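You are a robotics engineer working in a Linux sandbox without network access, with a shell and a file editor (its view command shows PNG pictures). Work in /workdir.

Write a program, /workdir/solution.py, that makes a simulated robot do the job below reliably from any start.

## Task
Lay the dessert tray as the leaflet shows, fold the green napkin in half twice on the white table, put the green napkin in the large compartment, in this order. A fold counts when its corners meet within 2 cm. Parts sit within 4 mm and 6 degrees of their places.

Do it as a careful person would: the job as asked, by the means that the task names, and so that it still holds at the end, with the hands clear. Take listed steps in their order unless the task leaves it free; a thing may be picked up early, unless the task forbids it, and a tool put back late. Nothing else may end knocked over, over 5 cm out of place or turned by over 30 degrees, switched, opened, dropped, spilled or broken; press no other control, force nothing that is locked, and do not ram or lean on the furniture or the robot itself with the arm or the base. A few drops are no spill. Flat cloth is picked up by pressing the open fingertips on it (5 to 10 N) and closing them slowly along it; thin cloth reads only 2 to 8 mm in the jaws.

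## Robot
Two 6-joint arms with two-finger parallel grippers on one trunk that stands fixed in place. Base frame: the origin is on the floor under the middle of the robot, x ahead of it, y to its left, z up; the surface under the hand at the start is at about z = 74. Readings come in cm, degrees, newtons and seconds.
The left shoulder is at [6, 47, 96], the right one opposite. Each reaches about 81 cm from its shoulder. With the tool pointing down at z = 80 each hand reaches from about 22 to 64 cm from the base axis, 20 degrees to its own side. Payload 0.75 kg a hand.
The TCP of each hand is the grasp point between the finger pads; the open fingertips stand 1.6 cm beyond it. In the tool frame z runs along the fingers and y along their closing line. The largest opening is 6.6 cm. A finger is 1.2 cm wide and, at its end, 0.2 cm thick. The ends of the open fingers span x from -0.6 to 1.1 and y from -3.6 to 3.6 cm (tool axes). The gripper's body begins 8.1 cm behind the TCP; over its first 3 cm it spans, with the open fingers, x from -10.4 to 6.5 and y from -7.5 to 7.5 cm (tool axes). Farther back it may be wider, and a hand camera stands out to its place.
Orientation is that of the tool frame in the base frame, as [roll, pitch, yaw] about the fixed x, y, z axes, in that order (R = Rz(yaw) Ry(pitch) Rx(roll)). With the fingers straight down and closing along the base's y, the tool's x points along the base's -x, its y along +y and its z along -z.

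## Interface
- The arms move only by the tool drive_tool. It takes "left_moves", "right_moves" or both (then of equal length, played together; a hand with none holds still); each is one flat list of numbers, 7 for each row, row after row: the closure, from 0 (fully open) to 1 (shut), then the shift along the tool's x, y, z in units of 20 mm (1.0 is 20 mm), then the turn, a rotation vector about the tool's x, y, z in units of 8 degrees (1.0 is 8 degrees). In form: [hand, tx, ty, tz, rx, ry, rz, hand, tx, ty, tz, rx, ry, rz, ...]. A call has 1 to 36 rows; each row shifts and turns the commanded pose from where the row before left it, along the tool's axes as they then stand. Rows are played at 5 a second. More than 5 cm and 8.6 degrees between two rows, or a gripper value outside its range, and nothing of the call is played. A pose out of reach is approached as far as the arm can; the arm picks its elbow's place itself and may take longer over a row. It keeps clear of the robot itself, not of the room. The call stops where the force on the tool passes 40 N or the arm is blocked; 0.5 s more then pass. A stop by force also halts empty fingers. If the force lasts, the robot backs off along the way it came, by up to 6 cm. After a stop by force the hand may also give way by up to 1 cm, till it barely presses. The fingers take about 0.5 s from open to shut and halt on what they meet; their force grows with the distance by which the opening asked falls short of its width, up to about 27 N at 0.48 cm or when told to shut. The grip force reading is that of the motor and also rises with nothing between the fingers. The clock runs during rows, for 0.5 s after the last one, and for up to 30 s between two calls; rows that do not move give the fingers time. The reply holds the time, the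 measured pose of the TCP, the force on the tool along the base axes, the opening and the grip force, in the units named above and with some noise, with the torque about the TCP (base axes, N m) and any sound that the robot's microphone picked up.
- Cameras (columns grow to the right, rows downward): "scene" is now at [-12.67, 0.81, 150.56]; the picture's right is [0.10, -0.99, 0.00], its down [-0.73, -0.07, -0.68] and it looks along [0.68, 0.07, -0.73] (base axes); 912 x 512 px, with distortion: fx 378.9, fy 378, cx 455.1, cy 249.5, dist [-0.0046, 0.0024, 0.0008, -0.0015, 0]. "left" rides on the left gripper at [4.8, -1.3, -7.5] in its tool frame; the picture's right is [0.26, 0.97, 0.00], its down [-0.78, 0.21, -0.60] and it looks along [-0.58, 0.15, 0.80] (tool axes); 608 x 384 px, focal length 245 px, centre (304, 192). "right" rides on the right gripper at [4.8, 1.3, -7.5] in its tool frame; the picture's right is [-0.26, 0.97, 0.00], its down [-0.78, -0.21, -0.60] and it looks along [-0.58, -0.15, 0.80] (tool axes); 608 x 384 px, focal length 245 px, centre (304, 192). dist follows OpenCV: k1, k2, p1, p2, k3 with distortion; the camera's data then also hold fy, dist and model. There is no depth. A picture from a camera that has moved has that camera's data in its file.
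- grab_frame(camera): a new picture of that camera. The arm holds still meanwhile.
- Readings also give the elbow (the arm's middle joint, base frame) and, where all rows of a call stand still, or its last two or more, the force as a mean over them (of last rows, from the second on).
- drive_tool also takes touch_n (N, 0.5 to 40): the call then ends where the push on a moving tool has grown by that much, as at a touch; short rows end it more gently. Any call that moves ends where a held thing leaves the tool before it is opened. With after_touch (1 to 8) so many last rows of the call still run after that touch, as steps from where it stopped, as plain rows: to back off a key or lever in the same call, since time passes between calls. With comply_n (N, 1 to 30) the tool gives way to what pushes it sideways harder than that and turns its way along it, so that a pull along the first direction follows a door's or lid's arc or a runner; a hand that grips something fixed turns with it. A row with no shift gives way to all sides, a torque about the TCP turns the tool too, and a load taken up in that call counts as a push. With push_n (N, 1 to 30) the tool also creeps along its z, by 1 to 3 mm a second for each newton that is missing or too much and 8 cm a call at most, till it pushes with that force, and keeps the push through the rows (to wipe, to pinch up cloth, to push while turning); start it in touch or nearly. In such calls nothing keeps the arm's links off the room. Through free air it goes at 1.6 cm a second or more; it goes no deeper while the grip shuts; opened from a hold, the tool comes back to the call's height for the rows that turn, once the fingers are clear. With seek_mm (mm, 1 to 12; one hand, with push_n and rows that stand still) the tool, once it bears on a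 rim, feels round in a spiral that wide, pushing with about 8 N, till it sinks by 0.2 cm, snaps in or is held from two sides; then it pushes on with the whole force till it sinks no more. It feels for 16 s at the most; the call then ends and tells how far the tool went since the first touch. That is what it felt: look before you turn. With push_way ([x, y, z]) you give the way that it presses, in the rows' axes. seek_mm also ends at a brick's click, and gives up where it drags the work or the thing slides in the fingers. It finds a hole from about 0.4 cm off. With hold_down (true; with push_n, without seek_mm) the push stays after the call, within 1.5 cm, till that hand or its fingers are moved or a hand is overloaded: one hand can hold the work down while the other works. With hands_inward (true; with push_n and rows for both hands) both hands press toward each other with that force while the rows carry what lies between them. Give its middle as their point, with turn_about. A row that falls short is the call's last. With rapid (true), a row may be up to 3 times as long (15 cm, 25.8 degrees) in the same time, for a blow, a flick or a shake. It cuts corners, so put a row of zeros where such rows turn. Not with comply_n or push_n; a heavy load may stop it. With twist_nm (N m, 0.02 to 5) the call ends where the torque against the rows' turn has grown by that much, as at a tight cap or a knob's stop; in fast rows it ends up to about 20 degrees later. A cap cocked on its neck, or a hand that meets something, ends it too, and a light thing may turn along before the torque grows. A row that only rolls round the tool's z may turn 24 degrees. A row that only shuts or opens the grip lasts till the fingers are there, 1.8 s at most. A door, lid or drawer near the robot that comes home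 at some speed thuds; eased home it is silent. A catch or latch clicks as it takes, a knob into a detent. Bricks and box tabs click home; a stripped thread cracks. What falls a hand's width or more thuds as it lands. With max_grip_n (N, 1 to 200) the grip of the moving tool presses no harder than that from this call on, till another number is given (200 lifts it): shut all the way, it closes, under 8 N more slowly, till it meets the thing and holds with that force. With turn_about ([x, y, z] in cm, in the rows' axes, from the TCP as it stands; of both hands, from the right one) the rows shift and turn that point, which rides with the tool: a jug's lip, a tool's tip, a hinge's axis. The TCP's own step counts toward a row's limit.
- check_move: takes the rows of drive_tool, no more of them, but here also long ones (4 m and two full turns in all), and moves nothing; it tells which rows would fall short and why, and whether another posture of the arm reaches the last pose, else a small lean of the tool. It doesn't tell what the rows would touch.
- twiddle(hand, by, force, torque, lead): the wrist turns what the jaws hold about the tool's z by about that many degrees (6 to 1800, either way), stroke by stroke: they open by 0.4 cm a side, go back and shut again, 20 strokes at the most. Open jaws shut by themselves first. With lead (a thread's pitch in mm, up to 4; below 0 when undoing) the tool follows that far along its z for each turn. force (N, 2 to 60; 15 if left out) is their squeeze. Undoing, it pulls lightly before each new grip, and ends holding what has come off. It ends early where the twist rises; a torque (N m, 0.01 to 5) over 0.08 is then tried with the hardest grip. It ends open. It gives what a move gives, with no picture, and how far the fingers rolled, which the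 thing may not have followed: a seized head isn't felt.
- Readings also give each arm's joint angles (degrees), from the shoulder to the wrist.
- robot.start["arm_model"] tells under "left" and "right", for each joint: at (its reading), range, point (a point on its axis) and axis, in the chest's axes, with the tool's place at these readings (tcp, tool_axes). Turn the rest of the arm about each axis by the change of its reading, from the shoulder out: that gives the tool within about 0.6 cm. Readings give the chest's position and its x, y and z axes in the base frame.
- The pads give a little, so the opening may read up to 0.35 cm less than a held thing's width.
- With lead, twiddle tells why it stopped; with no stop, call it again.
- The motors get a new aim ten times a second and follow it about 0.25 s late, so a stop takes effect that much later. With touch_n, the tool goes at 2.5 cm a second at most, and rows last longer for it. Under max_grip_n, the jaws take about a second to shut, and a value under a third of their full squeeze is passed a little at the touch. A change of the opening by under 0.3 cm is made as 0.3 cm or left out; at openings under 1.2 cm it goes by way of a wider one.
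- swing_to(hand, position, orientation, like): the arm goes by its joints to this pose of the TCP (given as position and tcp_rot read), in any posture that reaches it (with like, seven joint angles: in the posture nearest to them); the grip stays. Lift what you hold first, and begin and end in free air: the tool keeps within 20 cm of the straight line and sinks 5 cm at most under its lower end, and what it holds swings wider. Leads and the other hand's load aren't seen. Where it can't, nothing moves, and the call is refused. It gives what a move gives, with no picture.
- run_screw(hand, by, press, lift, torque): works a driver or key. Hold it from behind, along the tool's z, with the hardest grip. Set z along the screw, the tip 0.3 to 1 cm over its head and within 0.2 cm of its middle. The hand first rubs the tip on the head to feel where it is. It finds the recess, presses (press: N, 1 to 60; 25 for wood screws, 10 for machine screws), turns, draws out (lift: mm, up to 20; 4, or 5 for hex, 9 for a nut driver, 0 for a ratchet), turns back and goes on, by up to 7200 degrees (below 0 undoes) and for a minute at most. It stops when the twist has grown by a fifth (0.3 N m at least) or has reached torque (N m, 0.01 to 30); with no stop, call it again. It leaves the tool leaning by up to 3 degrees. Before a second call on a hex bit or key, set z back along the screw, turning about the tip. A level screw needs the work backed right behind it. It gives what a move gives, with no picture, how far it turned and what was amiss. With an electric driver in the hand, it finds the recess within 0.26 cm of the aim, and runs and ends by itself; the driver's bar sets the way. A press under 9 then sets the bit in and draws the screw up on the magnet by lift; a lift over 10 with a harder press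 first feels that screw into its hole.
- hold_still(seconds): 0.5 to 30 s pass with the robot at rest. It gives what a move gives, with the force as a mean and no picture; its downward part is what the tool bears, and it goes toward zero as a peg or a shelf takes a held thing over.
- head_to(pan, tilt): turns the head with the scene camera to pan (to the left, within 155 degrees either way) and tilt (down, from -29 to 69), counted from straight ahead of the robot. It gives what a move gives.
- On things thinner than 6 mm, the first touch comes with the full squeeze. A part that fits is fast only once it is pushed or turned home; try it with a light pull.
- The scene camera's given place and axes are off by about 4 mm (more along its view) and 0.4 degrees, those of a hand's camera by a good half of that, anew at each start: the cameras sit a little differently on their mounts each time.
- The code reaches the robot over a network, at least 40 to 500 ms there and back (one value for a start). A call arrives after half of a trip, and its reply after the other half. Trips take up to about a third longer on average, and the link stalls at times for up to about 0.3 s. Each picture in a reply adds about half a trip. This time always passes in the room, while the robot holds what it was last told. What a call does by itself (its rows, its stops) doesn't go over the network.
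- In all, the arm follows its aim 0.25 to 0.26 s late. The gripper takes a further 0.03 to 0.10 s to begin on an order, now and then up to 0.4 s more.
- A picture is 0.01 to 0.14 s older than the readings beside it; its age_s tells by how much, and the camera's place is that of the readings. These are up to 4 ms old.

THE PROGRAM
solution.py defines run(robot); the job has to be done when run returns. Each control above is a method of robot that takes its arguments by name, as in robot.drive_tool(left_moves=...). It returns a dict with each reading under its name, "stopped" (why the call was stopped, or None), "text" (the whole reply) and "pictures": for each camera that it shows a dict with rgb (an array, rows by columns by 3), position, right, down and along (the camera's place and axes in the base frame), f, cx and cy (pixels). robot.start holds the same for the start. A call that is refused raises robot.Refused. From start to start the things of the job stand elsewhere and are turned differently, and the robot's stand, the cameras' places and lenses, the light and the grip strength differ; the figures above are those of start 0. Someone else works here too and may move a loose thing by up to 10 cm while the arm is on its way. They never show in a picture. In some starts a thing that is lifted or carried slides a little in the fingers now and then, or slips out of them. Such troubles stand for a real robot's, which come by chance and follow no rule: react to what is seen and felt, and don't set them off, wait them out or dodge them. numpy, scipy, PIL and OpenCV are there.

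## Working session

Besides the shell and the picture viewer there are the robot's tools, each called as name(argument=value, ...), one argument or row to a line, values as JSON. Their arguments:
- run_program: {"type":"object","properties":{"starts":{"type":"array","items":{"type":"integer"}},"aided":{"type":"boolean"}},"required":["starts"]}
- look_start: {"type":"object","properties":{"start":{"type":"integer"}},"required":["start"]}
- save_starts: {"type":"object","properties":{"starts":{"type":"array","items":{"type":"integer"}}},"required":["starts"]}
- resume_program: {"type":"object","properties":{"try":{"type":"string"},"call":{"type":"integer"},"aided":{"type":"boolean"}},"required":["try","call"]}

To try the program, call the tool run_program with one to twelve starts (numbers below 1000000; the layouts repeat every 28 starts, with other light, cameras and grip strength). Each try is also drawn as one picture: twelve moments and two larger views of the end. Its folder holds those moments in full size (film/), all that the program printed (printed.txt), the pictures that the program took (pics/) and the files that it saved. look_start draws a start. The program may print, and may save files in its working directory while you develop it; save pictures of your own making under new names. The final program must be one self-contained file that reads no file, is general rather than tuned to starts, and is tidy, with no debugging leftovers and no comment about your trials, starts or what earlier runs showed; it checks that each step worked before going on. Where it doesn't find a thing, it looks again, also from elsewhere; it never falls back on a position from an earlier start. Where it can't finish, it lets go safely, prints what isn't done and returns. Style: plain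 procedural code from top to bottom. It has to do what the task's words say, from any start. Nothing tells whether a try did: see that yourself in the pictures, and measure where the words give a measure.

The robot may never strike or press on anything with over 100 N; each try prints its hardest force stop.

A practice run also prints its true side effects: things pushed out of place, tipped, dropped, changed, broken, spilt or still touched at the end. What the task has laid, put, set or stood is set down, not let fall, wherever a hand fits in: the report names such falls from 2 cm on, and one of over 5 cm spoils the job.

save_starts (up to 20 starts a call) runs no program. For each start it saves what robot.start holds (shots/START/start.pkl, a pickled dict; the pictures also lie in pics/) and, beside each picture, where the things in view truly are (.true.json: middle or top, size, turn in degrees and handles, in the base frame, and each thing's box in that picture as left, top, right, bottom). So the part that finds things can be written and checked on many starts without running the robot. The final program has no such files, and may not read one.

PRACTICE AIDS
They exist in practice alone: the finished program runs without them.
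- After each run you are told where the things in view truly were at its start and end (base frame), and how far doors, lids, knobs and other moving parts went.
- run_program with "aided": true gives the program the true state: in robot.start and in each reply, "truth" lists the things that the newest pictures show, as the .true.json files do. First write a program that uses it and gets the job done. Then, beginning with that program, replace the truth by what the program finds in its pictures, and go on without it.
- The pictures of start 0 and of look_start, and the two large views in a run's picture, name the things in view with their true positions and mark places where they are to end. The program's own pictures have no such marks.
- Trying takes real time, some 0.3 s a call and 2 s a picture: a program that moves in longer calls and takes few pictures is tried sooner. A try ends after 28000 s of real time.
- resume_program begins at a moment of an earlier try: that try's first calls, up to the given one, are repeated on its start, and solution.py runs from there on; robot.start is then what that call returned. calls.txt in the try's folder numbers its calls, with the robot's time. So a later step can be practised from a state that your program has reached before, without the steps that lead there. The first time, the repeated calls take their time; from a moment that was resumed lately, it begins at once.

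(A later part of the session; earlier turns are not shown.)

```bash
cd /workdir/runs; ls 062_start18; cut -c1-220 062_start18/out.txt | tail -90
```

```text
calls.txt
film
film.png
log.pkl
out.txt
pics
printed.txt
solution.py
77 locate cherry [ 0.08  0.01 -0.03] 0.94
84 locate cherry [ 0.1   0.   -0.02] 0.98
92 locate cherry [ 0.04 -0.01  0.02] 1.0
92 grasp off [ 0.01 -0.08  0.15]
94 width 2.12
99 held [0.07 0.06 0.01] [ 0.    0.02 -0.  ] 0.97
99 put [-0.1  -0.13  2.17] [ 0.27  0.36 -0.34]
101 held [-0.    0.06  0.01] [ 0.    0.04 -0.  ] 0.97
101 put [-0.01 -0.07  1.67] [-0.19  0.09  0.03]
106 held [-0.01  0.05  0.02] [ 0.    0.05 -0.  ] 1.03
106 put [0.07 0.01 0.61] [-0.24 -0.01  0.09]
109 down -0.21
111 cost 4.25
111 PLAN cherry right [ 10 120   0] [ 55.36 -19.86  80.1 ]
115 locate cherry [-0.02  0.5  -0.03] 0.94
121 locate cherry [-0.02  0.01 -0.05] 0.94
126 locate cherry [ 0.02  0.07 -0.03] 0.94
127 grasp off [-0.11 -0.02  0.12]
129 width 2.14
134 matches 39 20 [0.16 0.07 0.  ]
134 held [-0.   -0.06 -0.04] [-0.   -0.08  0.  ] 0.7
134 put [0.21 0.14 2.37] [ 0.24  0.06 -0.46]
136 matches 43 22 [0.17 0.08 0.01]
136 held [ 0.04 -0.06 -0.05] [ 0.   -0.08  0.  ] 0.8
136 put [-0.21 -0.31  1.25] [-0.12  0.16  0.27]
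142 matches 40 23 [0.17 0.12 0.03]
142 held [ 0.07 -0.02 -0.06] [ 0.   -0.08 -0.  ] 1.03
142 put [0.02 0.01 0.91] [ 0.95 -0.92  0.31]
146 down -0.04
150 matches 47 23 [0.01 0.05 0.03]
150 locate cherry [-0.18 -0.03  0.02] 1.0
152 matches 74 29 [ 0.02 -0.07  0.  ]
152 sits cherry [-0.21 -0.03  0.07] tilt 2.38 yaw 89.98 fit 0.86 2
155 locate cream jug [-0.07  0.13  0.  ] 0.76
155 cost 1.12
155 PLAN cream jug right [0 0 0] [ 47.91 -19.93  74.6 ]
158 locate cream jug [ 0.08 -0.17  0.01] 1.0
160 locate cream jug [-0.01 -0.02 -0.01] 0.98
165 locate cream jug [ 0.   -0.02 -0.01] 0.98
165 grasp off [-0.02 -0.02 -0.05]
167 width 3.97
  STOP 170 carry>move>follow>drive stopped in row 7 (right hand): the held thing left the tool; the commanded pose is now the measured one
170 DROPPED
177 locate cream jug [-0.31  0.12  0.  ] 0.04
182 locate cream jug [-0.42  0.69 -0.01] 0.12
187 locate cream jug [-3.35  3.2  -0.  ] 0.62
187 cost 1.84
187 PLAN cream jug right [  0 330   0] [ 47.91 -19.93  74.6 ]
190 locate cream jug [-0.24 -0.13  0.  ] 0.55
194 locate cream jug [-0.24  0.07  0.01] 0.4
195 cost 0.79
195 PLAN cream jug right [  0 345   0] [ 47.91 -19.93  74.6 ]
198 locate cream jug [ 0.09 -0.03 -0.01] 0.59
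199 cost 0.79
199 PLAN cream jug right [  0 345   0] [ 47.91 -19.93  74.6 ]
202 locate cream jug [-0.03  0.05 -0.  ] 0.63
206 locate cream jug [-0.07 -0.01  0.02] 0.43
207 cost 0.8
207 PLAN cream jug right [0 0 0] [ 47.91 -19.93  74.6 ]
210 locate cream jug [ 0.14  0.02 -0.01] 0.62
213 locate cream jug [-0.09  0.03  0.01] 0.43
214 cost 0.81
214 PLAN cream jug right [0 0 0] [ 47.91 -19.93  74.6 ]
217 locate cream jug [ 0.11 -0.06 -0.01] 0.63
220 locate cream jug [-0.03  0.06 -0.01] 0.45
227 locate cream jug [-0.24 -0.02  0.  ] 0.41
228 cost 0.79
228 PLAN cream jug right [  0 345   0] [ 47.91 -19.93  74.6 ]
231 locate cream jug [-0.03 -0.22  0.01] 0.72
236 locate cream jug [-0.03  0.06  0.01] 0.43
241 locate cream jug [-0.18  0.11 -0.03] 0.36
242 cost 2.56
242 PLAN cream jug right [  0 330   0] [ 47.91 -19.93  74.6 ]
245 locate cream jug [ 0.25 -0.13  0.03] 0.68
246 cost 0.78
246 PLAN cream jug right [  0 345   0] [ 47.91 -19.93  74.6 ]
249 locate cream jug [-0.    0.01 -0.01] 0.65
252 locate cream jug [ 0.05 -0.06  0.01] 0.49
258 locate cream jug [-0.32  0.09 -0.05] 0.43
259 cost 0.79
259 PLAN cream jug right [  0 345   0] [ 47.91 -19.93  74.6 ]
262 locate cream jug [ 0.33 -0.15  0.05] 0.55
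263 cost 0.79
263 PLAN cream jug right [  0 345   0] [ 47.91 -19.93  74.6 ]
266 locate cream jug [-0.1   0.1   0.01] 0.58
267 cost 0.78
267 PLAN cream jug right [  0 345   0] [ 47.91 -19.93  74.6 ]
270 locate cream jug [ 0.19 -0.15 -0.  ] 0.59
Not done: the cream jug is not in its place
real 942
```

```bash
cd /workdir/runs; for s in 1 6 7 8 14 16 20 21 22 24 26; do echo "=== $s"; grep -E "STATE|PASS|FLAT|STRIPE|FOLD|OFFSETS|EVEN|## strip|STRIP|GOAL|SWUNG|## square|## ready|NUDGE|GATHER|## towed|## stowed|INSIDE|STOP|Not done|real|DROPPED" 062_start$s/out.txt | cut -c1-150 | awk '{printf "%s | ", $0} END {print ""}' | cut -c1-2600; done
```

```text
=== 1
445 STATE 684.1 [] 0.25 [([60.0, 13.0], 79), ([62.0, 24.0], 115), ([46.0, 36.0], 82)] | 455 STATE 708.3 [] 0.24 [([60.0, 12.0], 71), ([61.0, 23.0], 121), ([49.0, 35.0], 89), ([42.0, 26.0], 137)] | 465 STATE 740.0 ['left'] 0.3 [([35.0, 2.0], 100), ([50.0, 7.0], 107), ([33.0, 8.0], 126)] | 477 STATE 770.3 ['left', 'right'] 0.36 [([47.0, 9.0], 124), ([46.0, 14.0], 117)] | 492 STATE 808.3 [] 0.82 [([36.0, -11.0], 88), ([63.0, -9.0], 115), ([64.0, 23.0], 85), ([33.0, 21.0], 82)] | 492 PASS 31.41 True | 508 STATE 847.4 [] 0.82 [([34.0, -7.0], 91), ([62.0, -7.0], 83), ([61.0, 25.0], 91), ([34.0, 25.0], 94)] | 508 FLAT [29.15 32.92] 1.41 0.93 32.16 [0.26 0.21] | 508 STRIPE 32.35 0.39 91.76 [7.38 7.75 8.54 8.13] | 508 FOLD [45.34  9.36] 29.37 92.04 60 -6.0 [True, True] | 511 OFFSETS {'left': np.float64(-0.24999999999999736), 'right': np.float64(1.471018971925623e-15)} | 524 EVEN left [ 6.5 -6.5] w 0.2 | 527 OFFSETS {'right': np.float64(1.999999999999997)} | 540 EVEN right [ 6.25 -4.25] w 0.2 | 545 OFFSETS {'right': np.float64(1.0997106635819063)} | 553 EVEN right [ 5.   -4.26] w 0.22 | 559 ## strip t 927.1 open 0.49 R [0.4 0.2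 0. ] L [0.2 0.4 0.2] [0 1 3 2] | 560 STRIP [13.5 14.  14.5] [7.5 7.2 7.4 7.3 7.8 8.  7.9 7.6 8.1 7.8 8.  7.4 7.9 7.8 7.8] | 564 GOAL [50.81 -5.07] [[49.1, -6.1], [49.6, -5.9], [51.1, 27.4], [50.9, 27.0]] | 567 SWUNG [-0.5 -0.2] miss [-0.18 -0.52] peep 0.95 [[49.1, -6.1], [49.3, -6.2], [50.7, -4.9], [50.8, -4.4]] | 568 ## square t 948.8 open 0.27 gap 2.41 K [50.  -5.4 74.2] [[-0.9, -0.7, -0.1], [-0.7, -0.8, 0.0], [0.7, 0.5, -0.1], [0.8, 1.0, 0.0]] real 2641 | 573 STATE 976.6 ['left'] 0.24 [([34.0, 13.0], 122), ([36.0, 7.0], 93), ([42.0, 9.0], 146), ([56.0, 18.0], 100)] | 577 STATE 986.7 [] 0.24 [([34.0, 12.0], 120), ([37.0, 7.0], 91), ([56.0, 18.0], 103), ([54.0, 33.0], 59)] | 587 STATE 1022.7 ['left'] 0.24 [([46.0, 4.0], 60)] | 599 STATE 1058.1 ['left', 'right'] 0.25 [] | 603 STATE 1067.7 [] 0.27 [([57.0, -11.0], 61), ([66.0, -6.0], 149), ([69.0, -1.0], 134), ([58.0, 21.0], 90), ([53.0, 15.0], 87)] | 615 STATE 1098.7 ['left'] 0.28 [([42.0, 3.0], 124), ([36.0, 12.0], 91)] | 619 STATE 1107.5 [] 0.31 [([42.0, 3.0], 124), ([55.0, 34.0], 85), ([36.0, 12.0], 91)] | 630 STATE 1144.9 ['left'] 0.31 [([35.0, 10.0], 117), ([40.0, 3.0], 110)] | 642 STATE 1179.2 ['left', 'right'] 0.42 [([43.0, 14.0], 95)] | real 3725 | 
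=== 6
437 STATE 667.8 [] 0.18 [([44.0, 14.0], 102), ([50.0, 18.0], 125), ([45.0, 38.0], 72), ([38.0, 34.0], 124)] | 447 STATE 698.3 ['left'] 0.41 [([32.0, 2.0], 95), ([46.0, 3.0], 76)] | 458 STATE 726.8 ['left', 'right'] 0.43 [([41.0, 7.0], 91), ([45.0, 18.0], 117)] | 474 STATE 767.8 [] 0.75 [([33.0, -6.0], 95), ([61.0, -9.0], 96), ([62.0, 23.0], 93), ([38.0, 25.0], 107)] | 474 PASS 30.78 False | 488 STATE 813.0 [] 0.84 [([32.0, -9.0], 86), ([60.0, -7.0], 92), ([60.0, 26.0], 72), ([32.0, 24.0], 90)] | 488 PASS 32.31 True | 503 STATE 854.9 [] 0.8 [([30.0, -7.0], 62), ([59.0, -6.0], 96), ([55.0, 26.0], 93), ([26.0, 24.0], 42)] | 503 FLAT [31.03 32.39] 2.12 0.87 31.95 [0.96 0.43] | 503 STRIPE 29.85 1.05 89.61 [8.13 8.78 8.34 5.17] | 503 PASS 31.03 False | 518 STATE 895.8 [] 0.77 [([36.0, -10.0], 102), ([59.0, -7.0], 125), ([61.0, 25.0], 79), ([33.0, 22.0], 92)] | 518 PASS 31.87 True | 532 STATE 936.4 [] 0.77 [([28.0, -5.0], 66), ([56.0, -7.0], 104), ([57.0, 25.0], 90), ([30.0, 25.0], 97)] | 532 FLAT [28.48 33.  ] -1.03 0.9 32.33 [0.33 0.89] | 532 STRIPE 32.35 0.22 89.11 [8.1  8.1  8.48 8.35] | 532 FOLD [40.67  8.84] 29.37 89.22 59.75 -6.0 [True, True] | 535 OFFSETS {'left': np.float64(0.25000000000000044), 'right': np.float64(1.0538812588110413e-15)} | 548 EVEN left [ 4.36 -6.  ] w 0.2 | 549 EVEN right [ 8.24 -5.29] w 0.2 | 557 OFFSETS {'left': np.float64(1.1146358376544786e-16), 'right': np.float64(-0.24999999999999883)} | 569 EVEN left [ 5.9  -6.25] w 0.2 | 570 EVEN right [ 6.56 -4.75] w 0.18 | 575 OFFSETS {'right': np.float64(-1.2588315064744604)} | 586 EVEN right [ 4.83 -4.  ] w 0.2 | 592 ## strip t 1021.5 open 0.49 R [1.  0.9 0. ] L [-0.2  0.7  0.3] [0 1 3 2] | 593 STRIP [13.25 13.75 14.  ] [7.4 7.9 8.1 7.8 8.1 8.  8.  7.7 8.2 8.2 8.2 7.6 8.1 7.8 7.8] | 597 GOAL [50.67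 -4.68] [[48.9, -5.7], [49.8, -4.8], [50.6, 28.3], [50.7, 27.6]] | 599 SWUNG [-0.5 -0.2] miss [ 0.15 -0.62] peep 1.68 [[48.9, -5.7], [49.6, -5.3], [50.2, -5.3], [50.8, -3.3]] | 600 ## square t 1041.2 open 0.27 gap 3.06 K [49.9 -4.9 74.2] [[-1.0, -0.8, -0.1], [-0.3, -0.4, -0.1], [0.3, -0.4, 0.2], [0.9, 1.6, -0.1]] real 2965 | 605 STATE 1068.4 ['left'] 0.29 [([32.0, 7.0], 120), ([37.0, 5.0], 142), ([43.0, 7.0], 131), ([52.0, 18.0], 128)] | 609 STATE 1078.2 [] 0.31 [([32.0, 7.0], 130), ([37.0, 5.0], 144), ([44.0, 8.0], 126), ([48.0, 34.0], 70)] | 619 STATE 1113.3 ['left'] 0.32 [([33.0, 6.0], 101), ([41.0, -0.0], 95)] | 630 STATE 1138.8 [] 0.32 [([34.0, 6.0], 111), ([41.0, 1.0], 96), ([49.0, 33.0], 89), ([44.0, 33.0], 119), ([38.0, 24.0], 149)] | 641 STATE 1175.8 ['left'] 0.37 [([31.0, 14.0], 121),
=== 7
559 STATE 754.0 [] 0.23 [([49.0, 29.0], 48), ([52.0, 21.0], 96), ([57.0, 20.0], 140), ([65.0, 33.0], 131), ([64.0, 42.0], 95), ([59.0, 44.0], 130), ([ | 569 STATE 784.9 ['left'] 0.37 [([32.0, 3.0], 97), ([50.0, 3.0], 92)] | 580 STATE 815.2 ['left', 'right'] 0.46 [([46.0, 11.0], 132)] | 596 STATE 847.8 [] 0.65 [([42.0, -10.0], 88), ([61.0, -6.0], 140), ([67.0, -4.0], 89), ([62.0, 24.0], 91), ([36.0, 18.0], 75)] | 596 PASS 28.14 False | 611 STATE 887.4 [] 0.64 [([36.0, -3.0], 97), ([59.0, -7.0], 119), ([63.0, -5.0], 108), ([62.0, 22.0], 83), ([35.0, 21.0], 92)] | 621 STATE 918.0 ['left'] 0.43 [([35.0, 4.0], 129), ([48.0, -5.0], 82), ([38.0, 25.0], 129)] | 633 STATE 944.1 ['left', 'right'] 0.39 [([46.0, 10.0], 117)] | 637 STATE 957.3 [] 0.44 [([46.0, 10.0], 116), ([61.0, -7.0], 89), ([65.0, -5.0], 132), ([63.0, 35.0], 39)] | 649 STATE 989.8 ['left'] 0.33 [([39.0, 13.0], 117), ([47.0, -5.0], 50)] | 660 STATE 1015.7 ['left', 'right'] 0.26 [([51.0, 9.0], 95)] | 664 STATE 1035.0 []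 0.27 [([51.0, 9.0], 105), ([56.0, -13.0], 46), ([63.0, 24.0], 139), ([55.0, 30.0], 43)] | 674 STATE 1061.3 ['left'] 0.32 [([38.0, 10.0], 142), ([43.0, -3.0], 73), ([48.0, -2.0], 118), ([40.0, 23.0], 147), ([38.0, 18.0], 131)] | 685 STATE 1091.8 ['left', 'right'] 0.25 [([51.0, 9.0], 141)] | 689 STATE 1100.1 [] 0.29 [([51.0, 9.0], 142), ([60.0, -12.0], 49), ([65.0, -5.0], 146), ([62.0, 28.0], 118), ([55.0, 30.0], 47)] | 700 STATE 1127.9 ['left'] 0.34 [([37.0, 12.0], 129), ([44.0, -2.0], 59), ([51.0, 2.0], 148), ([40.0, 26.0], 130)] | 711 STATE 1159.0 ['left', 'right'] 0.27 [([49.0, 11.0], 91)] | 715 STATE 1172.1 [] 0.32 [([49.0, 11.0], 91), ([56.0, -9.0], 49), ([63.0, -7.0], 149), ([63.0, 27.0], 116), ([56.0, 31.0], 48), ([52.0, 18.0], 131)] | 727 STATE 1209.0 ['left'] 0.33 [([39.0, -6.0], 63), ([35.0, 13.0], 133)] | real 3726 | 
=== 8
402 STATE 587.4 [] 0.21 [([47.0, 21.0], 93), ([51.0, 16.0], 123), ([55.0, 12.0], 102), ([63.0, 26.0], 113), ([53.0, 36.0], 81), ([47.0, 30.0], 132)] | 412 STATE 619.0 ['left'] 0.36 [([39.0, 1.0], 92)] | 422 STATE 645.8 ['left', 'right'] 0.34 [([44.0, 14.0], 97)] | 437 STATE 687.0 [] 0.46 [([35.0, 11.0], 88), ([56.0, -11.0], 70), ([64.0, -6.0], 112), ([59.0, 22.0], 90)] | 447 STATE 719.3 ['left'] 0.34 [([38.0, -2.0], 103), ([49.0, 7.0], 128), ([30.0, 9.0], 106)] | 457 STATE 750.4 ['left', 'right'] 0.41 [([41.0, 10.0], 141)] | 473 STATE 793.1 [] 0.6 [([42.0, -7.0], 97), ([57.0, -10.0], 86), ([62.0, -7.0], 94), ([59.0, 20.0], 104), ([34.0, 21.0], 80)] | 473 PASS 26.29 False | 487 STATE 841.7 [] 0.67 [([33.0, -6.0], 99), ([57.0, -11.0], 44), ([60.0, -0.0], 145), ([59.0, 22.0], 82), ([30.0, 19.0], 94)] | 487 PASS 24.99 False | 501 STATE 882.1 [] 0.55 [([35.0, 0.0], 112), ([43.0, -3.0], 132), ([58.0, -5.0], 106), ([60.0, -2.0], 124), ([61.0, 21.0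], 87), ([32.0, 19.0], 88)] |   STOP 511 guide>move>follow>drive stopped in row 28 (left hand): the held thing left the tool; the commanded pose is now the measured one | 515 STATE 916.9 [] 0.39 [([29.0, -3.0], 56), ([43.0, 4.0], 121), ([47.0, 30.0], 118), ([39.0, 30.0], 125)] |   STOP 520 take_corners>pinch>set_jaws>drive stopped in row 3 (left hand): the held thing left the tool; the commanded pose is now the measured one | 526 STATE 950.8 ['left'] 0.3 [([34.0, 8.0], 137), ([39.0, 0.0], 81)] | 536 STATE 982.3 ['left', 'right'] 0.45 [([40.0, 15.0], 89)] | 551 STATE 1018.8 [] 0.82 [([32.0, -11.0], 80), ([58.0, -9.0], 130), ([60.0, -6.0], 130), ([59.0, 23.0], 89), ([31.0, 22.0], 85)] | 551 PASS 31.82 True | 565 STATE 1057.2 [] 0.83 [([31.0, -7.0], 112), ([57.0, -9.0], 85), ([59.0, 24.0], 95), ([29.0, 25.0], 87)] | 565 FLAT [30.82 33.5 ] -2.86 0.88 32.78 [0.45 0.16] | 565 STRIPE 31.97 0.32 87.27 [8.34 8.35 8.36 8.35] | 565 FOLD [41.69  8.35] 29.0 87.27 60 -6.0 [True, True] | 568 OFFSETS {'left': np.float64(4.355193345354335e-15), 'right': np.float64(-0.26239117739731777)} | 578 EVEN left [ 6.   -6.75] w 0.2 | 579 EVEN right [ 6.25 -7.5 ] w 0.2 | 585 ## strip t 1094.3 open 0.49 R [-0.2  0.  -0.8] L [-0.1  0.4  0. ] [3 2 0 1] | 586 STRIP [15.   14.25 14.  ] [8.1 8.2 8.5 8.3 8.4 8.2 8.1 7.9 8.2 8.3 8.3 8.2 8.2 8.3 8.1] | 590 GOAL [51.71 -4.09] [[50.4, 29.4], [50.3, 29.8], [51.3, -3.5], [51.6, -3.5]] | 593 SWUNG [-0.5  1. ] miss [-0.71 -0.7 ] peep 0.86 [[50.4, -3.6], [50.9, -2.2], [51.2, -3.5], [51.3, -3.8]] | 595 SWUNG [-0.93  0.92] miss [ 0.3  -0.01] peep 0.68 [[49.4, -4.1], [50.0, -3.0], [51.2, -3.5], [51.3, -3.8]] | 599 
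=== 14
288 STATE 404.5 [] 0.24 [([47.0, 14.0], 71), ([50.0, 10.0], 115), ([53.0, 8.0], 110), ([64.0, 16.0], 118), ([56.0, 32.0], 84)] | 298 STATE 430.9 ['left'] 0.38 [([27.0, 0.0], 96), ([43.0, 1.0], 95)] | 309 STATE 461.7 ['left', 'right'] 0.38 [([41.0, 14.0], 93)] | 324 STATE 497.5 [] 0.65 [([31.0, 18.0], 95), ([36.0, -8.0], 61), ([55.0, -9.0], 77), ([62.0, -6.0], 132), ([63.0, -4.0], 132), ([59.0, 23.0], 73)] | 324 PASS 25.22 False | 339 STATE 536.6 [] 0.63 [([42.0, -9.0], 93), ([53.0, -8.0], 113), ([59.0, -8.0], 77), ([60.0, 21.0], 74), ([32.0, 19.0], 91)] | 349 STATE 562.5 ['left'] 0.35 [([22.0, -0.0], 96), ([33.0, -0.0], 135), ([46.0, 11.0], 126), ([22.0, 4.0], 135)] | 360 STATE 587.8 ['left', 'right'] 0.3 [([43.0, 10.0], 96)] | 364 STATE 597.6 [] 0.36 [([44.0, 9.0], 109), ([61.0, -9.0], 65), ([66.0, -4.0], 97), ([59.0, 35.0], 36)] | 374 STATE 625.9 ['left'] 0.23 [([32.0, 10.0], 123), ([35.0, 2.0], 97), ([40.0, 1.0], 86), ([44.0, 6.0], 135)] | 385 STATE 657.5 ['left', 'right'] 0.29 [([45.0, 6.0], 102)] | 389 STATE 667.6 [] 0.32 [([45.0, 6.0], 108), ([54.0, -10.0], 41), ([59.0, -8.0], 147), ([63.0, -4.0], 133), ([57.0, 26.0], 147), ([53.0, 30.0], 54)] | 399 STATE 698.3 ['left'] 0.22 [([33.0, 4.0], 137), ([36.0, -2.0], 29), ([33.0, 16.0], 126)] | 409 STATE 724.1 ['left', 'right'] 0.31 [([43.0, 10.0], 103)] | 413 STATE 734.3 [] 0.29 [([43.0, 10.0], 99), ([59.0, -11.0], 38), ([61.0, 20.0], 133), ([57.0, 31.0], 24)] | 423 STATE 765.3 ['left'] 0.3 [([28.0, 16.0], 98), ([33.0, 2.0], 146), ([34.0, -4.0], 32), ([44.0, 9.0], 145)] | 433 STATE 795.7 ['left', 'right'] 0.3 [([42.0, 12.0], 101)] |   STOP 443 guide>move>follow>drive stopped in row 15 (left hand): the held thing left the tool; the commanded pose is now the measured one | 448 STATE 835.8 [] 0.17 [([39.0, -1.0], 123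), ([44.0, -9.0], 43), ([54.0, 2.0], 109), ([51.0, 9.0], 135), ([44.0, 10.0], 148), ([38.0, 7.0], 128)] | 458 STATE 861.6 ['left'] 0.18 [([35.0, 10.0], 46), ([50.0, 17.0], 125)] | 462 STATE 871.2 [] 0.21 [([35.0, 11.0], 49), ([50.0, 16.0], 125), ([50.0, 34.0], 112), ([45.0, 36.0], 126), ([38.0, 26.0], 105)] | 472 STATE 900.1 ['left'] 0.28 [([38.0, 3.0], 98), ([44.0, 0.0], 122), ([48.0, 3.0], 114)] | 482 STATE 930.1 ['left', 'right'] 0.3 [([46.0, 5.0], 111)] | 486 STATE 940.0 [] 0.32 [([46.0, 6.0], 113), ([50.0, -10.0], 62), ([57.0, -10.0], 129), ([60.0, 23.0], 149), ([55.0, 29.0], 20)] | 497 STATE 967.8 ['left'] 0.24 [([34.0, 7.0], 149), ([40.0, -3.0], 18), ([49.0, 17.0], 145)] | real 3726 | 
=== 16
313 STATE 526.8 [] 0.24 [([40.0, 25.0], 129), ([43.0, 15.0], 79), ([49.0, 13.0], 130), ([53.0, 12.0], 141), ([56.0, 14.0], 141), ([58.0, 22.0], 140),  | 323 STATE 560.3 ['left'] 0.33 [([26.0, 2.0], 103), ([37.0, 1.0], 116), ([28.0, 17.0], 137), ([25.0, 5.0], 135)] | 333 STATE 598.1 ['left', 'right'] 0.44 [([36.0, 16.0], 95), ([43.0, 4.0], 146)] | 348 STATE 642.0 [] 0.74 [([33.0, -13.0], 90), ([57.0, -8.0], 90), ([57.0, 24.0], 63), ([28.0, 20.0], 94)] | 348 PASS 31.86 True | 362 STATE 690.0 [] 0.83 [([26.0, -6.0], 88), ([53.0, -8.0], 89), ([54.0, 25.0], 88), ([24.0, 25.0], 80)] | 362 FLAT [30. 33.] 0.0 0.92 32.51 [0.07 0.56] | 362 STRIPE 31.85 0.59 88.84 [7.85 7.78 8.36 8.42] | 362 FOLD [37.88  9.11] 28.88 89.11 57.98 -6.0 [True, True] | 365 OFFSETS {'left': np.float64(0.2499999999999984), 'right': np.float64(0.25)} | 378 EVEN left [ 7. -6.] w 0.23 | 379 EVEN right [ 6.73 -6.21] w 0.2 | 385 ## strip t 733.2 open 0.49 R [0.5 0.6 0. ] L [1.6 2.  0. ] [0 1 3 2] | 386 STRIP [14.75 15.25 14.25] [7.3 7.6 7.9 7.7 7.8 7.6 7.7 8.3 8.1 7.9 8.  7.5 8.1 8.1 7.7] | 390 GOAL [51.88 -4.18] [[50.8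, -4.3], [51.3, -3.7], [51.0, 29.5], [49.3, 27.5]] | 393 SWUNG [-0.5 -0.2] miss [-0.1   0.86] peep 0.45 [[50.8, -4.1], [51.0, -3.7], [51.8, -5.0], [50.5, -3.3]] | 397 ## square t 760.3 open 0.26 gap 2.56 K [51.  -4.  74.4] [[-0.3, -0.0, -0.3], [0.0, 0.2, -0.3], [0.8, -1.0, -0.3], [-0.6, 0.8, 1.0]] real 2468 | 402 ## ready t 770.9 open 0.26 gap 2.56 K [51.  -4.  74.4] [[-0.3, -0.0, -0.3], [0.0, 0.2, -0.3], [0.8, -1.0, -0.3], [-0.6, 0.8, 1.0]] real 2494 | 402 NUDGE 1.45 left [43.5   2.88 74.  ] [0. 0. 0.] 95.0 -90.0 | 410 ## ready t 794.9 open 0.27 gap 2.32 K [51.1  5.9 74.4] [[-0.1, -0.3, -0.3], [-0.3, 0.1, -0.3], [1.1, 0.2, -0.3], [-0.8, -0.1, 1.0]] real 2573 | 410 NUDGE 1.35 left [41.81  2.41 74.  ] [ 0.5  -3.95  0.  ] 31.89 -90.0 | 418 ## ready t 816.8 open 0.27 gap 2.34 K [50.9  4.2 74.4] [[-0.1, -0.3, -0.3], [-0.3, 0.1, -0.3], [1.1, 0.2, -0.3], [-0.8, -0.2, 1.0]] real 2626 | 418 NUDGE 1.11 right [41.8  -0.15 74.  ] [ 0.13 -1.99  0.  ] 26.57 60.0 | 426 ## ready t 838.4 open 0.26 gap 2.39 K [48.6  5.9 74.4] [[0.0, -0.3, -0.3], [-0.4, 0.0, -0.3], [0.9, 0.7, -0.3], [-0.7, -0.5, 1.0]] real 2655 |   STOP 431 scoop>move>follow>drive stopped in row 5 (right hand): the force on the tool passed its limit at 40 N (the readings are from after the stop | 434 GATHER w 0.2 left lying 0.0 | 437 ## towed t 867.1 open 0.25 gap 2.32 K [35.3 -6.4 74.4] [[0.2, 0.2, -0.3], [0.1, -0.3, -0.3], [-1.0, 0.5, -0.3], [0.7, -0.4, 1.0]] real 2720 | 440 ## towed t 869.7 open 0.25 gap 2.32 K [36.7 -7.6 74.4
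=== 20
348 STATE 505.9 [] 0.2 [([38.0, 29.0], 23), ([47.0, 20.0], 85), ([55.0, 24.0], 120), ([52.0, 41.0], 125), ([48.0, 44.0], 98), ([41.0, 39.0], 123)] | 358 STATE 531.2 ['left'] 0.34 [([26.0, 2.0], 106), ([40.0, 3.0], 94), ([25.0, 11.0], 124)] | 369 STATE 562.9 ['left', 'right'] 0.45 [([34.0, 10.0], 91)] | 384 STATE 606.2 [] 0.57 [([54.0, -9.0], 60), ([59.0, -5.0], 110), ([55.0, 24.0], 76), ([27.0, 14.0], 104)] | 394 STATE 632.4 ['left'] 0.4 [([25.0, -2.0], 81), ([42.0, 5.0], 138)] | 404 STATE 662.2 ['left', 'right'] 0.47 [([34.0, 10.0], 98)] | 419 STATE 701.5 [] 0.78 [([29.0, -10.0], 95), ([51.0, -8.0], 149), ([56.0, -6.0], 91), ([56.0, 23.0], 84), ([27.0, 22.0], 76)] | 419 PASS 31.44 True |   STOP 426 take_corners>pinch>set_jaws>drive stopped in row 3 (left hand): the held thing left the tool; the commanded pose is now the measured one | 435 STATE 741.9 [] 0.85 [([27.0, -7.0], 108), ([54.0, -8.0], 86), ([54.0, 24.0], 102), ([25.0, 25.0], 90)] | 435 FLAT [29.75 33.25] 0.0 0.94 32.25 [0.59 0.54] | 435 STRIPE 32.1 0.22 89.45 [7.85 7.85 8.53 8.35] | 435 FOLD [38.16  8.53] 29.12 89.49 58.14 -6.0 [True, True] | 438 OFFSETS {'left': np.float64(0.01239117739731747), 'right': np.float64(0.24965565309454313)} | 449 EVEN right [ 7.   -6.25] w 0.18 | 452 OFFSETS {'left': np.float64(1.999962551726739)} | 463 EVEN left [ 6.75 -6.25] w 0.18 | 469 ## strip t 797.3 open 0.49 R [-0.5  0.5  0. ] L [-0.3  0.6  0. ] [1 0 2 3] | 470 STRIP [15.25 14.75 14.5 ] [8.  8.  8.3 8.1 8.4 8.1 7.9 7.7 8.  7.7 7.8 7.8 8.1 7.8 7.6] | 474 GOAL [51.71 -5.15] [[51.0, -5.1], [51.6, -5.6], [51.6, 27.4], [51.5, 28.0]] | 476 SWUNG [-0.5 -0.2] miss [0.06 0.2 ] peep 0.15 [[51.0, -5.1], [51.5, -5.8], [51.1, -5.1], [51.5, -5.0]] | 480 ## square t 820.4 open 0.27 gap 0.9 K [51.2 -5.2 74.2] [[-0.2, 0.2, -0.1], [0.1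, -0.6, -0.0], [-0.1, 0.1, 0.1], [0.2, 0.2, 0.1]] real 2697 | 485 ## ready t 830.6 open 0.27 gap 0.9 K [51.2 -5.2 74.2] [[-0.2, 0.2, -0.1], [0.1, -0.6, -0.0], [-0.1, 0.1, 0.1], [0.2, 0.2, 0.1]] real 2715 | 485 NUDGE 1.35 left [43.    3.12 74.  ] [0. 0. 0.] 95.0 -90.0 | 493 ## ready t 852.2 open 0.26 gap 2.89 K [52.  -0.9 74.3] [[-0.2, -0.5, -0.2], [0.4, -1.0, -0.2], [-0.1, -0.5, 0.3], [-0.2, 1.8, 0.0]] real 2767 | 501 GATHER w 0.18 left lying 0.0 | 504 ## towed t 881.0 open 0.26 gap 2.01 K [56.4  7.2 74.3] [[0.1, -0.3, -0.2], [0.7, 0.3, -0.1], [0.5, -0.1, 0.3], [-1.3, 0.1, 0.0]] real 2876 | 507 ## towed t 884.4 open 0.26 gap 3.09 K [59.  -0.8 74.3] [[-0.6, 1.0, -0.2], [-0.1, 1.5, -0.2], [1.1, -1.4, 0.3], [-0.6, -1.0, 0.1]] real 2901 | 510 ## towed t 889.8 open 0.32 gap 15.7 K [ 59.8 -19.6  74.
=== 21
342 STATE 614.9 [] 0.28 [([47.0, 14.0], 111), ([49.0, 5.0], 88), ([59.0, 7.0], 112), ([54.0, 30.0], 87), ([41.0, 21.0], 107)] |   STOP 351 guide>move>follow>drive stopped in row 21 (left hand): the force on the tool passed its limit at 50 N (the readings are from after the stop |   STOP 352 guide>move>follow>drive stopped in row 8 (left hand): the force on the tool passed its limit at 44 N (the readings are from after the stop) | 356 STATE 654.8 [] 0.31 [([29.0, 6.0], 83), ([45.0, -8.0], 68), ([53.0, 24.0], 66), ([42.0, 22.0], 114)] | 366 STATE 688.8 ['left'] 0.31 [([32.0, -0.0], 71), ([38.0, 3.0], 137), ([49.0, 11.0], 87), ([31.0, 15.0], 148)] | 377 STATE 719.1 ['left', 'right'] 0.33 [([41.0, 9.0], 132)] | 381 STATE 729.5 [] 0.34 [([40.0, 8.0], 112), ([55.0, -10.0], 53), ([59.0, 28.0], 92), ([55.0, 28.0], 106)] |   STOP 386 take_corners>pinch>set_jaws>drive stopped in row 3 (left hand): the held thing left the tool; the commanded pose is now the measured one | 392 STATE 758.7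 ['left'] 0.3 [([35.0, 2.0], 52), ([45.0, 11.0], 109), ([31.0, 11.0], 147)] | 403 STATE 793.1 ['left', 'right'] 0.28 [([41.0, 14.0], 117)] | 419 STATE 838.4 [] 0.66 [([34.0, 1.0], 145), ([35.0, -6.0], 115), ([55.0, -9.0], 130), ([58.0, 22.0], 85), ([34.0, 22.0], 72)] | 419 PASS 28.96 False | 434 STATE 881.8 [] 0.76 [([30.0, -10.0], 74), ([57.0, -9.0], 83), ([56.0, 23.0], 101), ([34.0, 22.0], 122)] | 434 PASS 31.57 True | 448 STATE 926.6 [] 0.58 [([29.0, -7.0], 85), ([50.0, -4.0], 121), ([51.0, -1.0], 138), ([48.0, 27.0], 102), ([30.0, 24.0], 125)] | 458 STATE 960.9 ['left'] 0.33 [([31.0, -5.0], 84), ([38.0, -3.0], 121), ([45.0, 5.0], 111), ([32.0, 12.0], 133)] | 468 STATE 992.5 ['left', 'right'] 0.35 [([42.0, 9.0], 141), ([43.0, 18.0], 145)] | 484 STATE 1036.3 [] 0.33 [([52.0, -10.0], 50), ([59.0, 23.0], 121), ([41.0, 32.0], 66)] | 494 STATE 1065.3 ['left'] 0.32 [([34.0, 4.0], 132), ([36.0, -6.0], 66), ([42.0, -4.0], 124)] | 504 STATE 1092.3 ['left', 'right'] 0.43 [([39.0, 7.0], 135)] | 508 STATE 1102.8 [] 0.45 [([39.0, 7.0], 138), ([54.0, -11.0], 39), ([57.0, 35.0], 41)] | real 3722 | 
=== 22
336 STATE 505.9 [] 0.22 [([39.0, 25.0], 106), ([41.0, 15.0], 99), ([47.0, 8.0], 104), ([57.0, 9.0], 84), ([58.0, 17.0], 119), ([48.0, 29.0], 90)] | 346 STATE 538.3 ['left'] 0.29 [([51.0, 3.0], 116), ([40.0, 13.0], 90)] | 350 STATE 556.3 [] 0.31 [([51.0, 3.0], 123), ([53.0, 5.0], 144), ([56.0, 34.0], 68), ([41.0, 29.0], 89), ([40.0, 13.0], 91)] | 361 STATE 592.7 ['left'] 0.32 [([31.0, 5.0], 76), ([54.0, 14.0], 85)] | 373 STATE 625.5 ['left', 'right'] 0.51 [([39.0, 10.0], 88)] | 389 STATE 661.9 [] 0.55 [([49.0, -10.0], 88), ([65.0, -6.0], 104), ([64.0, 24.0], 73), ([59.0, 23.0], 144), ([38.0, 15.0], 78)] | 389 PASS 26.59 False | 404 STATE 702.7 [] 0.68 [([46.0, -8.0], 134), ([58.0, -7.0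], 104), ([62.0, -5.0], 105), ([62.0, 23.0], 87), ([34.0, 23.0], 93)] | 404 PASS 25.36 False | 419 STATE 743.5 [] 0.71 [([38.0, -12.0], 97), ([56.0, -12.0], 103), ([63.0, 18.0], 92), ([36.0, 19.0], 86)] | 419 PASS 30.11 False | 434 STATE 783.3 [] 0.79 [([36.0, -10.0], 97), ([63.0, -8.0], 99), ([62.0, 24.0], 76), ([33.0, 22.0], 91)] | 434 PASS 31.49 True | 449 STATE 824.1 [] 0.85 [([33.0, -8.0], 96), ([63.0, -6.0], 85), ([61.0, 26.0], 93), ([33.0, 25.0], 89)] | 449 FLAT [30.02 32.98] 1.82 0.94 31.77 [0.34 0.28] | 449 STRIPE 31.97 0.27 93.46 [7.64 7.84 8.36 8.36] | 449 FOLD [45.67  9.15] 29.0 93.73 60 -6.0 [True, True] | 452 OFFSETS {'left': np.float64(-1.4787124024531873e-16), 'right': np.float64(-0.24999999999999928)} | 462 EVEN left [ 6.73 -6.  ] w 0.19 | 463 EVEN right [ 4.52 -6.  ] w 0.23 | 468 OFFSETS {'right': np.float64(-0.4999999999999951)} | 476 EVEN right [ 6. -6.] w 0.23 | 482 ## strip t 878.2 open 0.49 R [ 0.2  0.6 -0.2] L [-0.4  1.3  0. ] [2 3 1 0] | 483 STRIP [15.   14.75 14.5 ] [7.9 7.9 7.9 8.  8.  8.  8.  7.8 8.1 7.9 7.6 7.4 7.7 7.9 7.7] | 487 GOAL [51.59 -4.59] [[50.6, 29.9], [51.0, 28.6], [51.4, -4.1], [51.7, -3.6]] | 490 SWUNG [-0.5  1. ] miss [-0.35 -0.91] peep 1.07 [[51.7, -2.7], [51.5, -0.9], [51.2, -4.0], [51.6, -3.4]] | 492 SWUNG [-0.71  0.62] miss [0.49 0.02] peep 0.0 [[51.2, -3.6], [51.1, -1.7], [51.2, -4.0], [51.6, -3.4]] | 496 ## square t 910.4 open 0.26 gap 2.32 K [51.1 -3.2 74.3] [[-0.0, -0.4, 0.1], [-0.2, 1.5, 0.1], [-0.0, -0.8, -0.1], [0.3, -0.3, -0.0]] real 3008 | 501 ## ready t 921.0 open 0.26 gap 2.32 K [51.1 -3.2 74.3] [[-0.0, -0.4, 0.1], [-0.2, 1.5, 0.1], [-0.0, -0.8, -0.1], [0.3, -0.3, -0.0]] real 3027 | 501 NUDGE 1.16 left [43.38  4.38 74.  ] [0. 0. 0.] 95.0 -90.0 | 509 ## ready t 944.0 open 0.27 gap 2.37 K [52.4  5.9 74.3] [[0.2, -0.2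, 0.0], [-1.3, 0.8, 0.1], [0.6, -0.6, -0.1], [0.4, 0.1, -0.1]] real 3082 | 509 NUDGE 1.15 left [41.65  4
=== 24
  STOP 398 slide_tray>move>follow>drive stopped in row 10 (right hand): the held thing left the tool; the commanded pose is now the measured one | 441 STATE 646.4 [] 0.23 [([33.0, 22.0], 111), ([38.0, 16.0], 106), ([45.0, 17.0], 107), ([41.0, 40.0], 83)] | 451 STATE 681.0 ['left'] 0.35 [([28.0, 14.0], 119), ([38.0, 2.0], 97)] | 455 STATE 694.1 [] 0.36 [([28.0, 13.0], 122), ([38.0, 2.0], 96), ([46.0, 33.0], 108)] | 465 STATE 728.6 ['left'] 0.42 [([35.0, -3.0], 81), ([51.0, 21.0], 121), ([27.0, 11.0], 149)] | 476 STATE 755.5 ['left', 'right'] 0.4 [([38.0, 6.0], 93)] | 480 STATE 764.4 [] 0.43 [([38.0, 6.0], 95), ([56.0, -9.0], 59), ([61.0, 25.0], 113), ([52.0, 30.0], 52)] |   STOP 485 take_corners>pinch>set_jaws>drive stopped in row 3 (left hand): the held thing left the tool; the commanded pose is now the measured one | 491 STATE 792.5 ['left'] 0.35 [([26.0, 14.0], 101), ([34.0, 1.0], 82), ([50.0, 19.0], 134)] | 502 STATE 824.4 ['left', 'right'] 0.37 [([36.0, 12.0], 91)] | 517 STATE 873.8 [] 0.79 [([30.0, -11.0], 90), ([54.0, -9.0], 133), ([57.0, -6.0], 129), ([56.0, 23.0], 80), ([34.0, 22.0], 148), ([29.0, 19.0], 138)] | 517 PASS 30.59 False | 531 STATE 912.5 [] 0.85 [([29.0, -7.0], 77), ([57.0, -6.0], 90), ([56.0, 26.0], 96), ([29.0, 26.0], 96)] | 531 PASS 32.37 True | 545 STATE 951.9 [] 0.83 [([27.0, -7.0], 100), ([54.0, -9.0], 93), ([56.0, 22.0], 116), ([26.0, 26.0], 67)] | 545 FLAT [30.24 33.31] -4.09 0.91 32.75 [1.45 0.1 ] | 545 PASS 32.19 False | 559 STATE 990.1 [] 0.64 [([39.0, -12.0], 94), ([57.0, -7.0], 106), ([55.0, 26.0], 93), ([33.0, 19.0], 111)] | 569 STATE 1022.2 ['left'] 0.32 [([30.0, 6.0], 128), ([35.0, -2.0], 98), ([43.0, 3.0], 136)] | 579 STATE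 1048.2 ['left', 'right'] 0.3 [([42.0, 9.0], 89)] | 583 STATE 1061.8 [] 0.32 [([56.0, -8.0], 49), ([58.0, -3.0], 149), ([59.0, 28.0], 120), ([54.0, 31.0], 84), ([50.0, 26.0], 145), ([42.0, 9.0], 89)] | 593 STATE 1093.8 ['left'] 0.24 [([30.0, 0.0], 63), ([39.0, 6.0], 98)] | 604 STATE 1125.5 ['left', 'right'] 0.28 [([45.0, 7.0], 149)] | real 3724 | 
=== 26
318 STATE 428.2 [] 0.19 [([52.0, 10.0], 126), ([54.0, 3.0], 103), ([66.0, 4.0], 87), ([55.0, 25.0], 83), ([48.0, 19.0], 108)] | 329 STATE 454.6 ['left'] 0.31 [([27.0, 3.0], 80), ([39.0, 3.0], 111)] | 340 STATE 485.4 ['left', 'right'] 0.39 [([42.0, 11.0], 116), ([47.0, 3.0], 114)] | 356 STATE 522.2 [] 0.59 [([43.0, -13.0], 88), ([56.0, -10.0], 144), ([61.0, -6.0], 122), ([57.0, 23.0], 68), ([34.0, 16.0], 93)] | 356 PASS 30.19 False | 371 STATE 567.6 [] 0.84 [([29.0, -6.0], 96), ([58.0, -8.0], 75), ([60.0, 25.0], 68), ([31.0, 26.0], 95)] | 371 PASS 31.72 True |   STOP 378 take_corners>pinch>set_jaws>drive stopped in row 3 (left hand): the held thing left the tool; the commanded pose is now the measured one | 387 STATE 604.8 [] 0.84 [([29.0, -6.0], 89), ([57.0, -7.0], 85), ([57.0, 25.0], 101), ([28.0, 26.0], 95)] | 387 FLAT [29.84 32.93] 0.91 0.94 32.7 [0.52 0.12] | 387 STRIPE 32.47 0.44 91.06 [8.1  8.35 8.35 8.35] | 387 FOLD [40.57  9.36] 29.5 91.1 60 -6.0 [True, True] | 390 OFFSETS {'left': np.float64(0.25000000000000466), 'right': np.float64(-0.2500000000000019)} | 402 EVEN right [ 6.2  -6.75] w 0.17 | 405 OFFSETS {'left': np.float64(2.49998884736642)} | 412 EVEN left [ 7.18 -5.25] w 0.17 | 417 OFFSETS {'left': np.float64(2.4933220015299487)} | 427 EVEN left [ 7.42 -5.25] w 0.17 | 438 STATE 670.6 [] 0.83 [([29.0, -6.0], 102), ([54.0, -10.0], 89), ([59.0, 22.0], 97), ([28.0, 25.0], 89)] | 438 FLAT [31.91 33.17] -8.43 0.86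 32.46 [0.51 0.26] | 438 STRIPE 31.92 0.95 85.25 [8.1  8.2  5.91 7.99] | 438 PASS 30.75 False | 453 STATE 710.7 [] 0.81 [([36.0, -13.0], 88), ([60.0, -7.0], 125), ([59.0, 25.0], 80), ([30.0, 19.0], 94)] | 453 PASS 31.98 True | 467 STATE 745.0 [] 0.91 [([28.0, -8.0], 78), ([59.0, -4.0], 115), ([57.0, 28.0], 90), ([28.0, 25.0], 110)] | 467 FLAT [32.16 33.08] 4.21 0.94 32.47 [0.48 1.  ] | 467 STRIPE 32.48 0.41 93.69 [8.1  7.85 8.36 8.34] | 467 FOLD [42.16 10.36] 29.5 94.2 60 -6.0 [True, True] | 470 OFFSETS {'left': np.float64(2.0295942696518145e-15), 'right': np.float64(-0.24999999999999514)} | 482 EVEN left [ 6.5 -6. ] w 0.2 | 485 OFFSETS {'right': np.float64(3.014831233124239)} | 496 EVEN right [ 3.5  -4.59] w 0.2 | 501 OFFSETS {'right': np.float64(2.9204355376479265)} | 512 EVEN right [ 4.   -8.75] w 0.31 | 523 STATE 818.7 [] 0.82 [([36.0, -9.0], 92), ([60.0, -1.0], 115), ([54.0, 30.0], 92), ([27.0, 21.0], 93)] | 523 PASS 31.19 False | 538 STATE 858.7 [] 0.85 [([31.0, -5.0], 99), ([61.0, -8.0], 71), ([60.0, 25.0], 70), ([32.0, 27.0], 86)] | 538 PASS 31.7 True | 553 STATE 898.2 [] 0.87 [([57.0, -8.0], 90), ([57.0, 24.0], 104), ([26.0, 25.0
```

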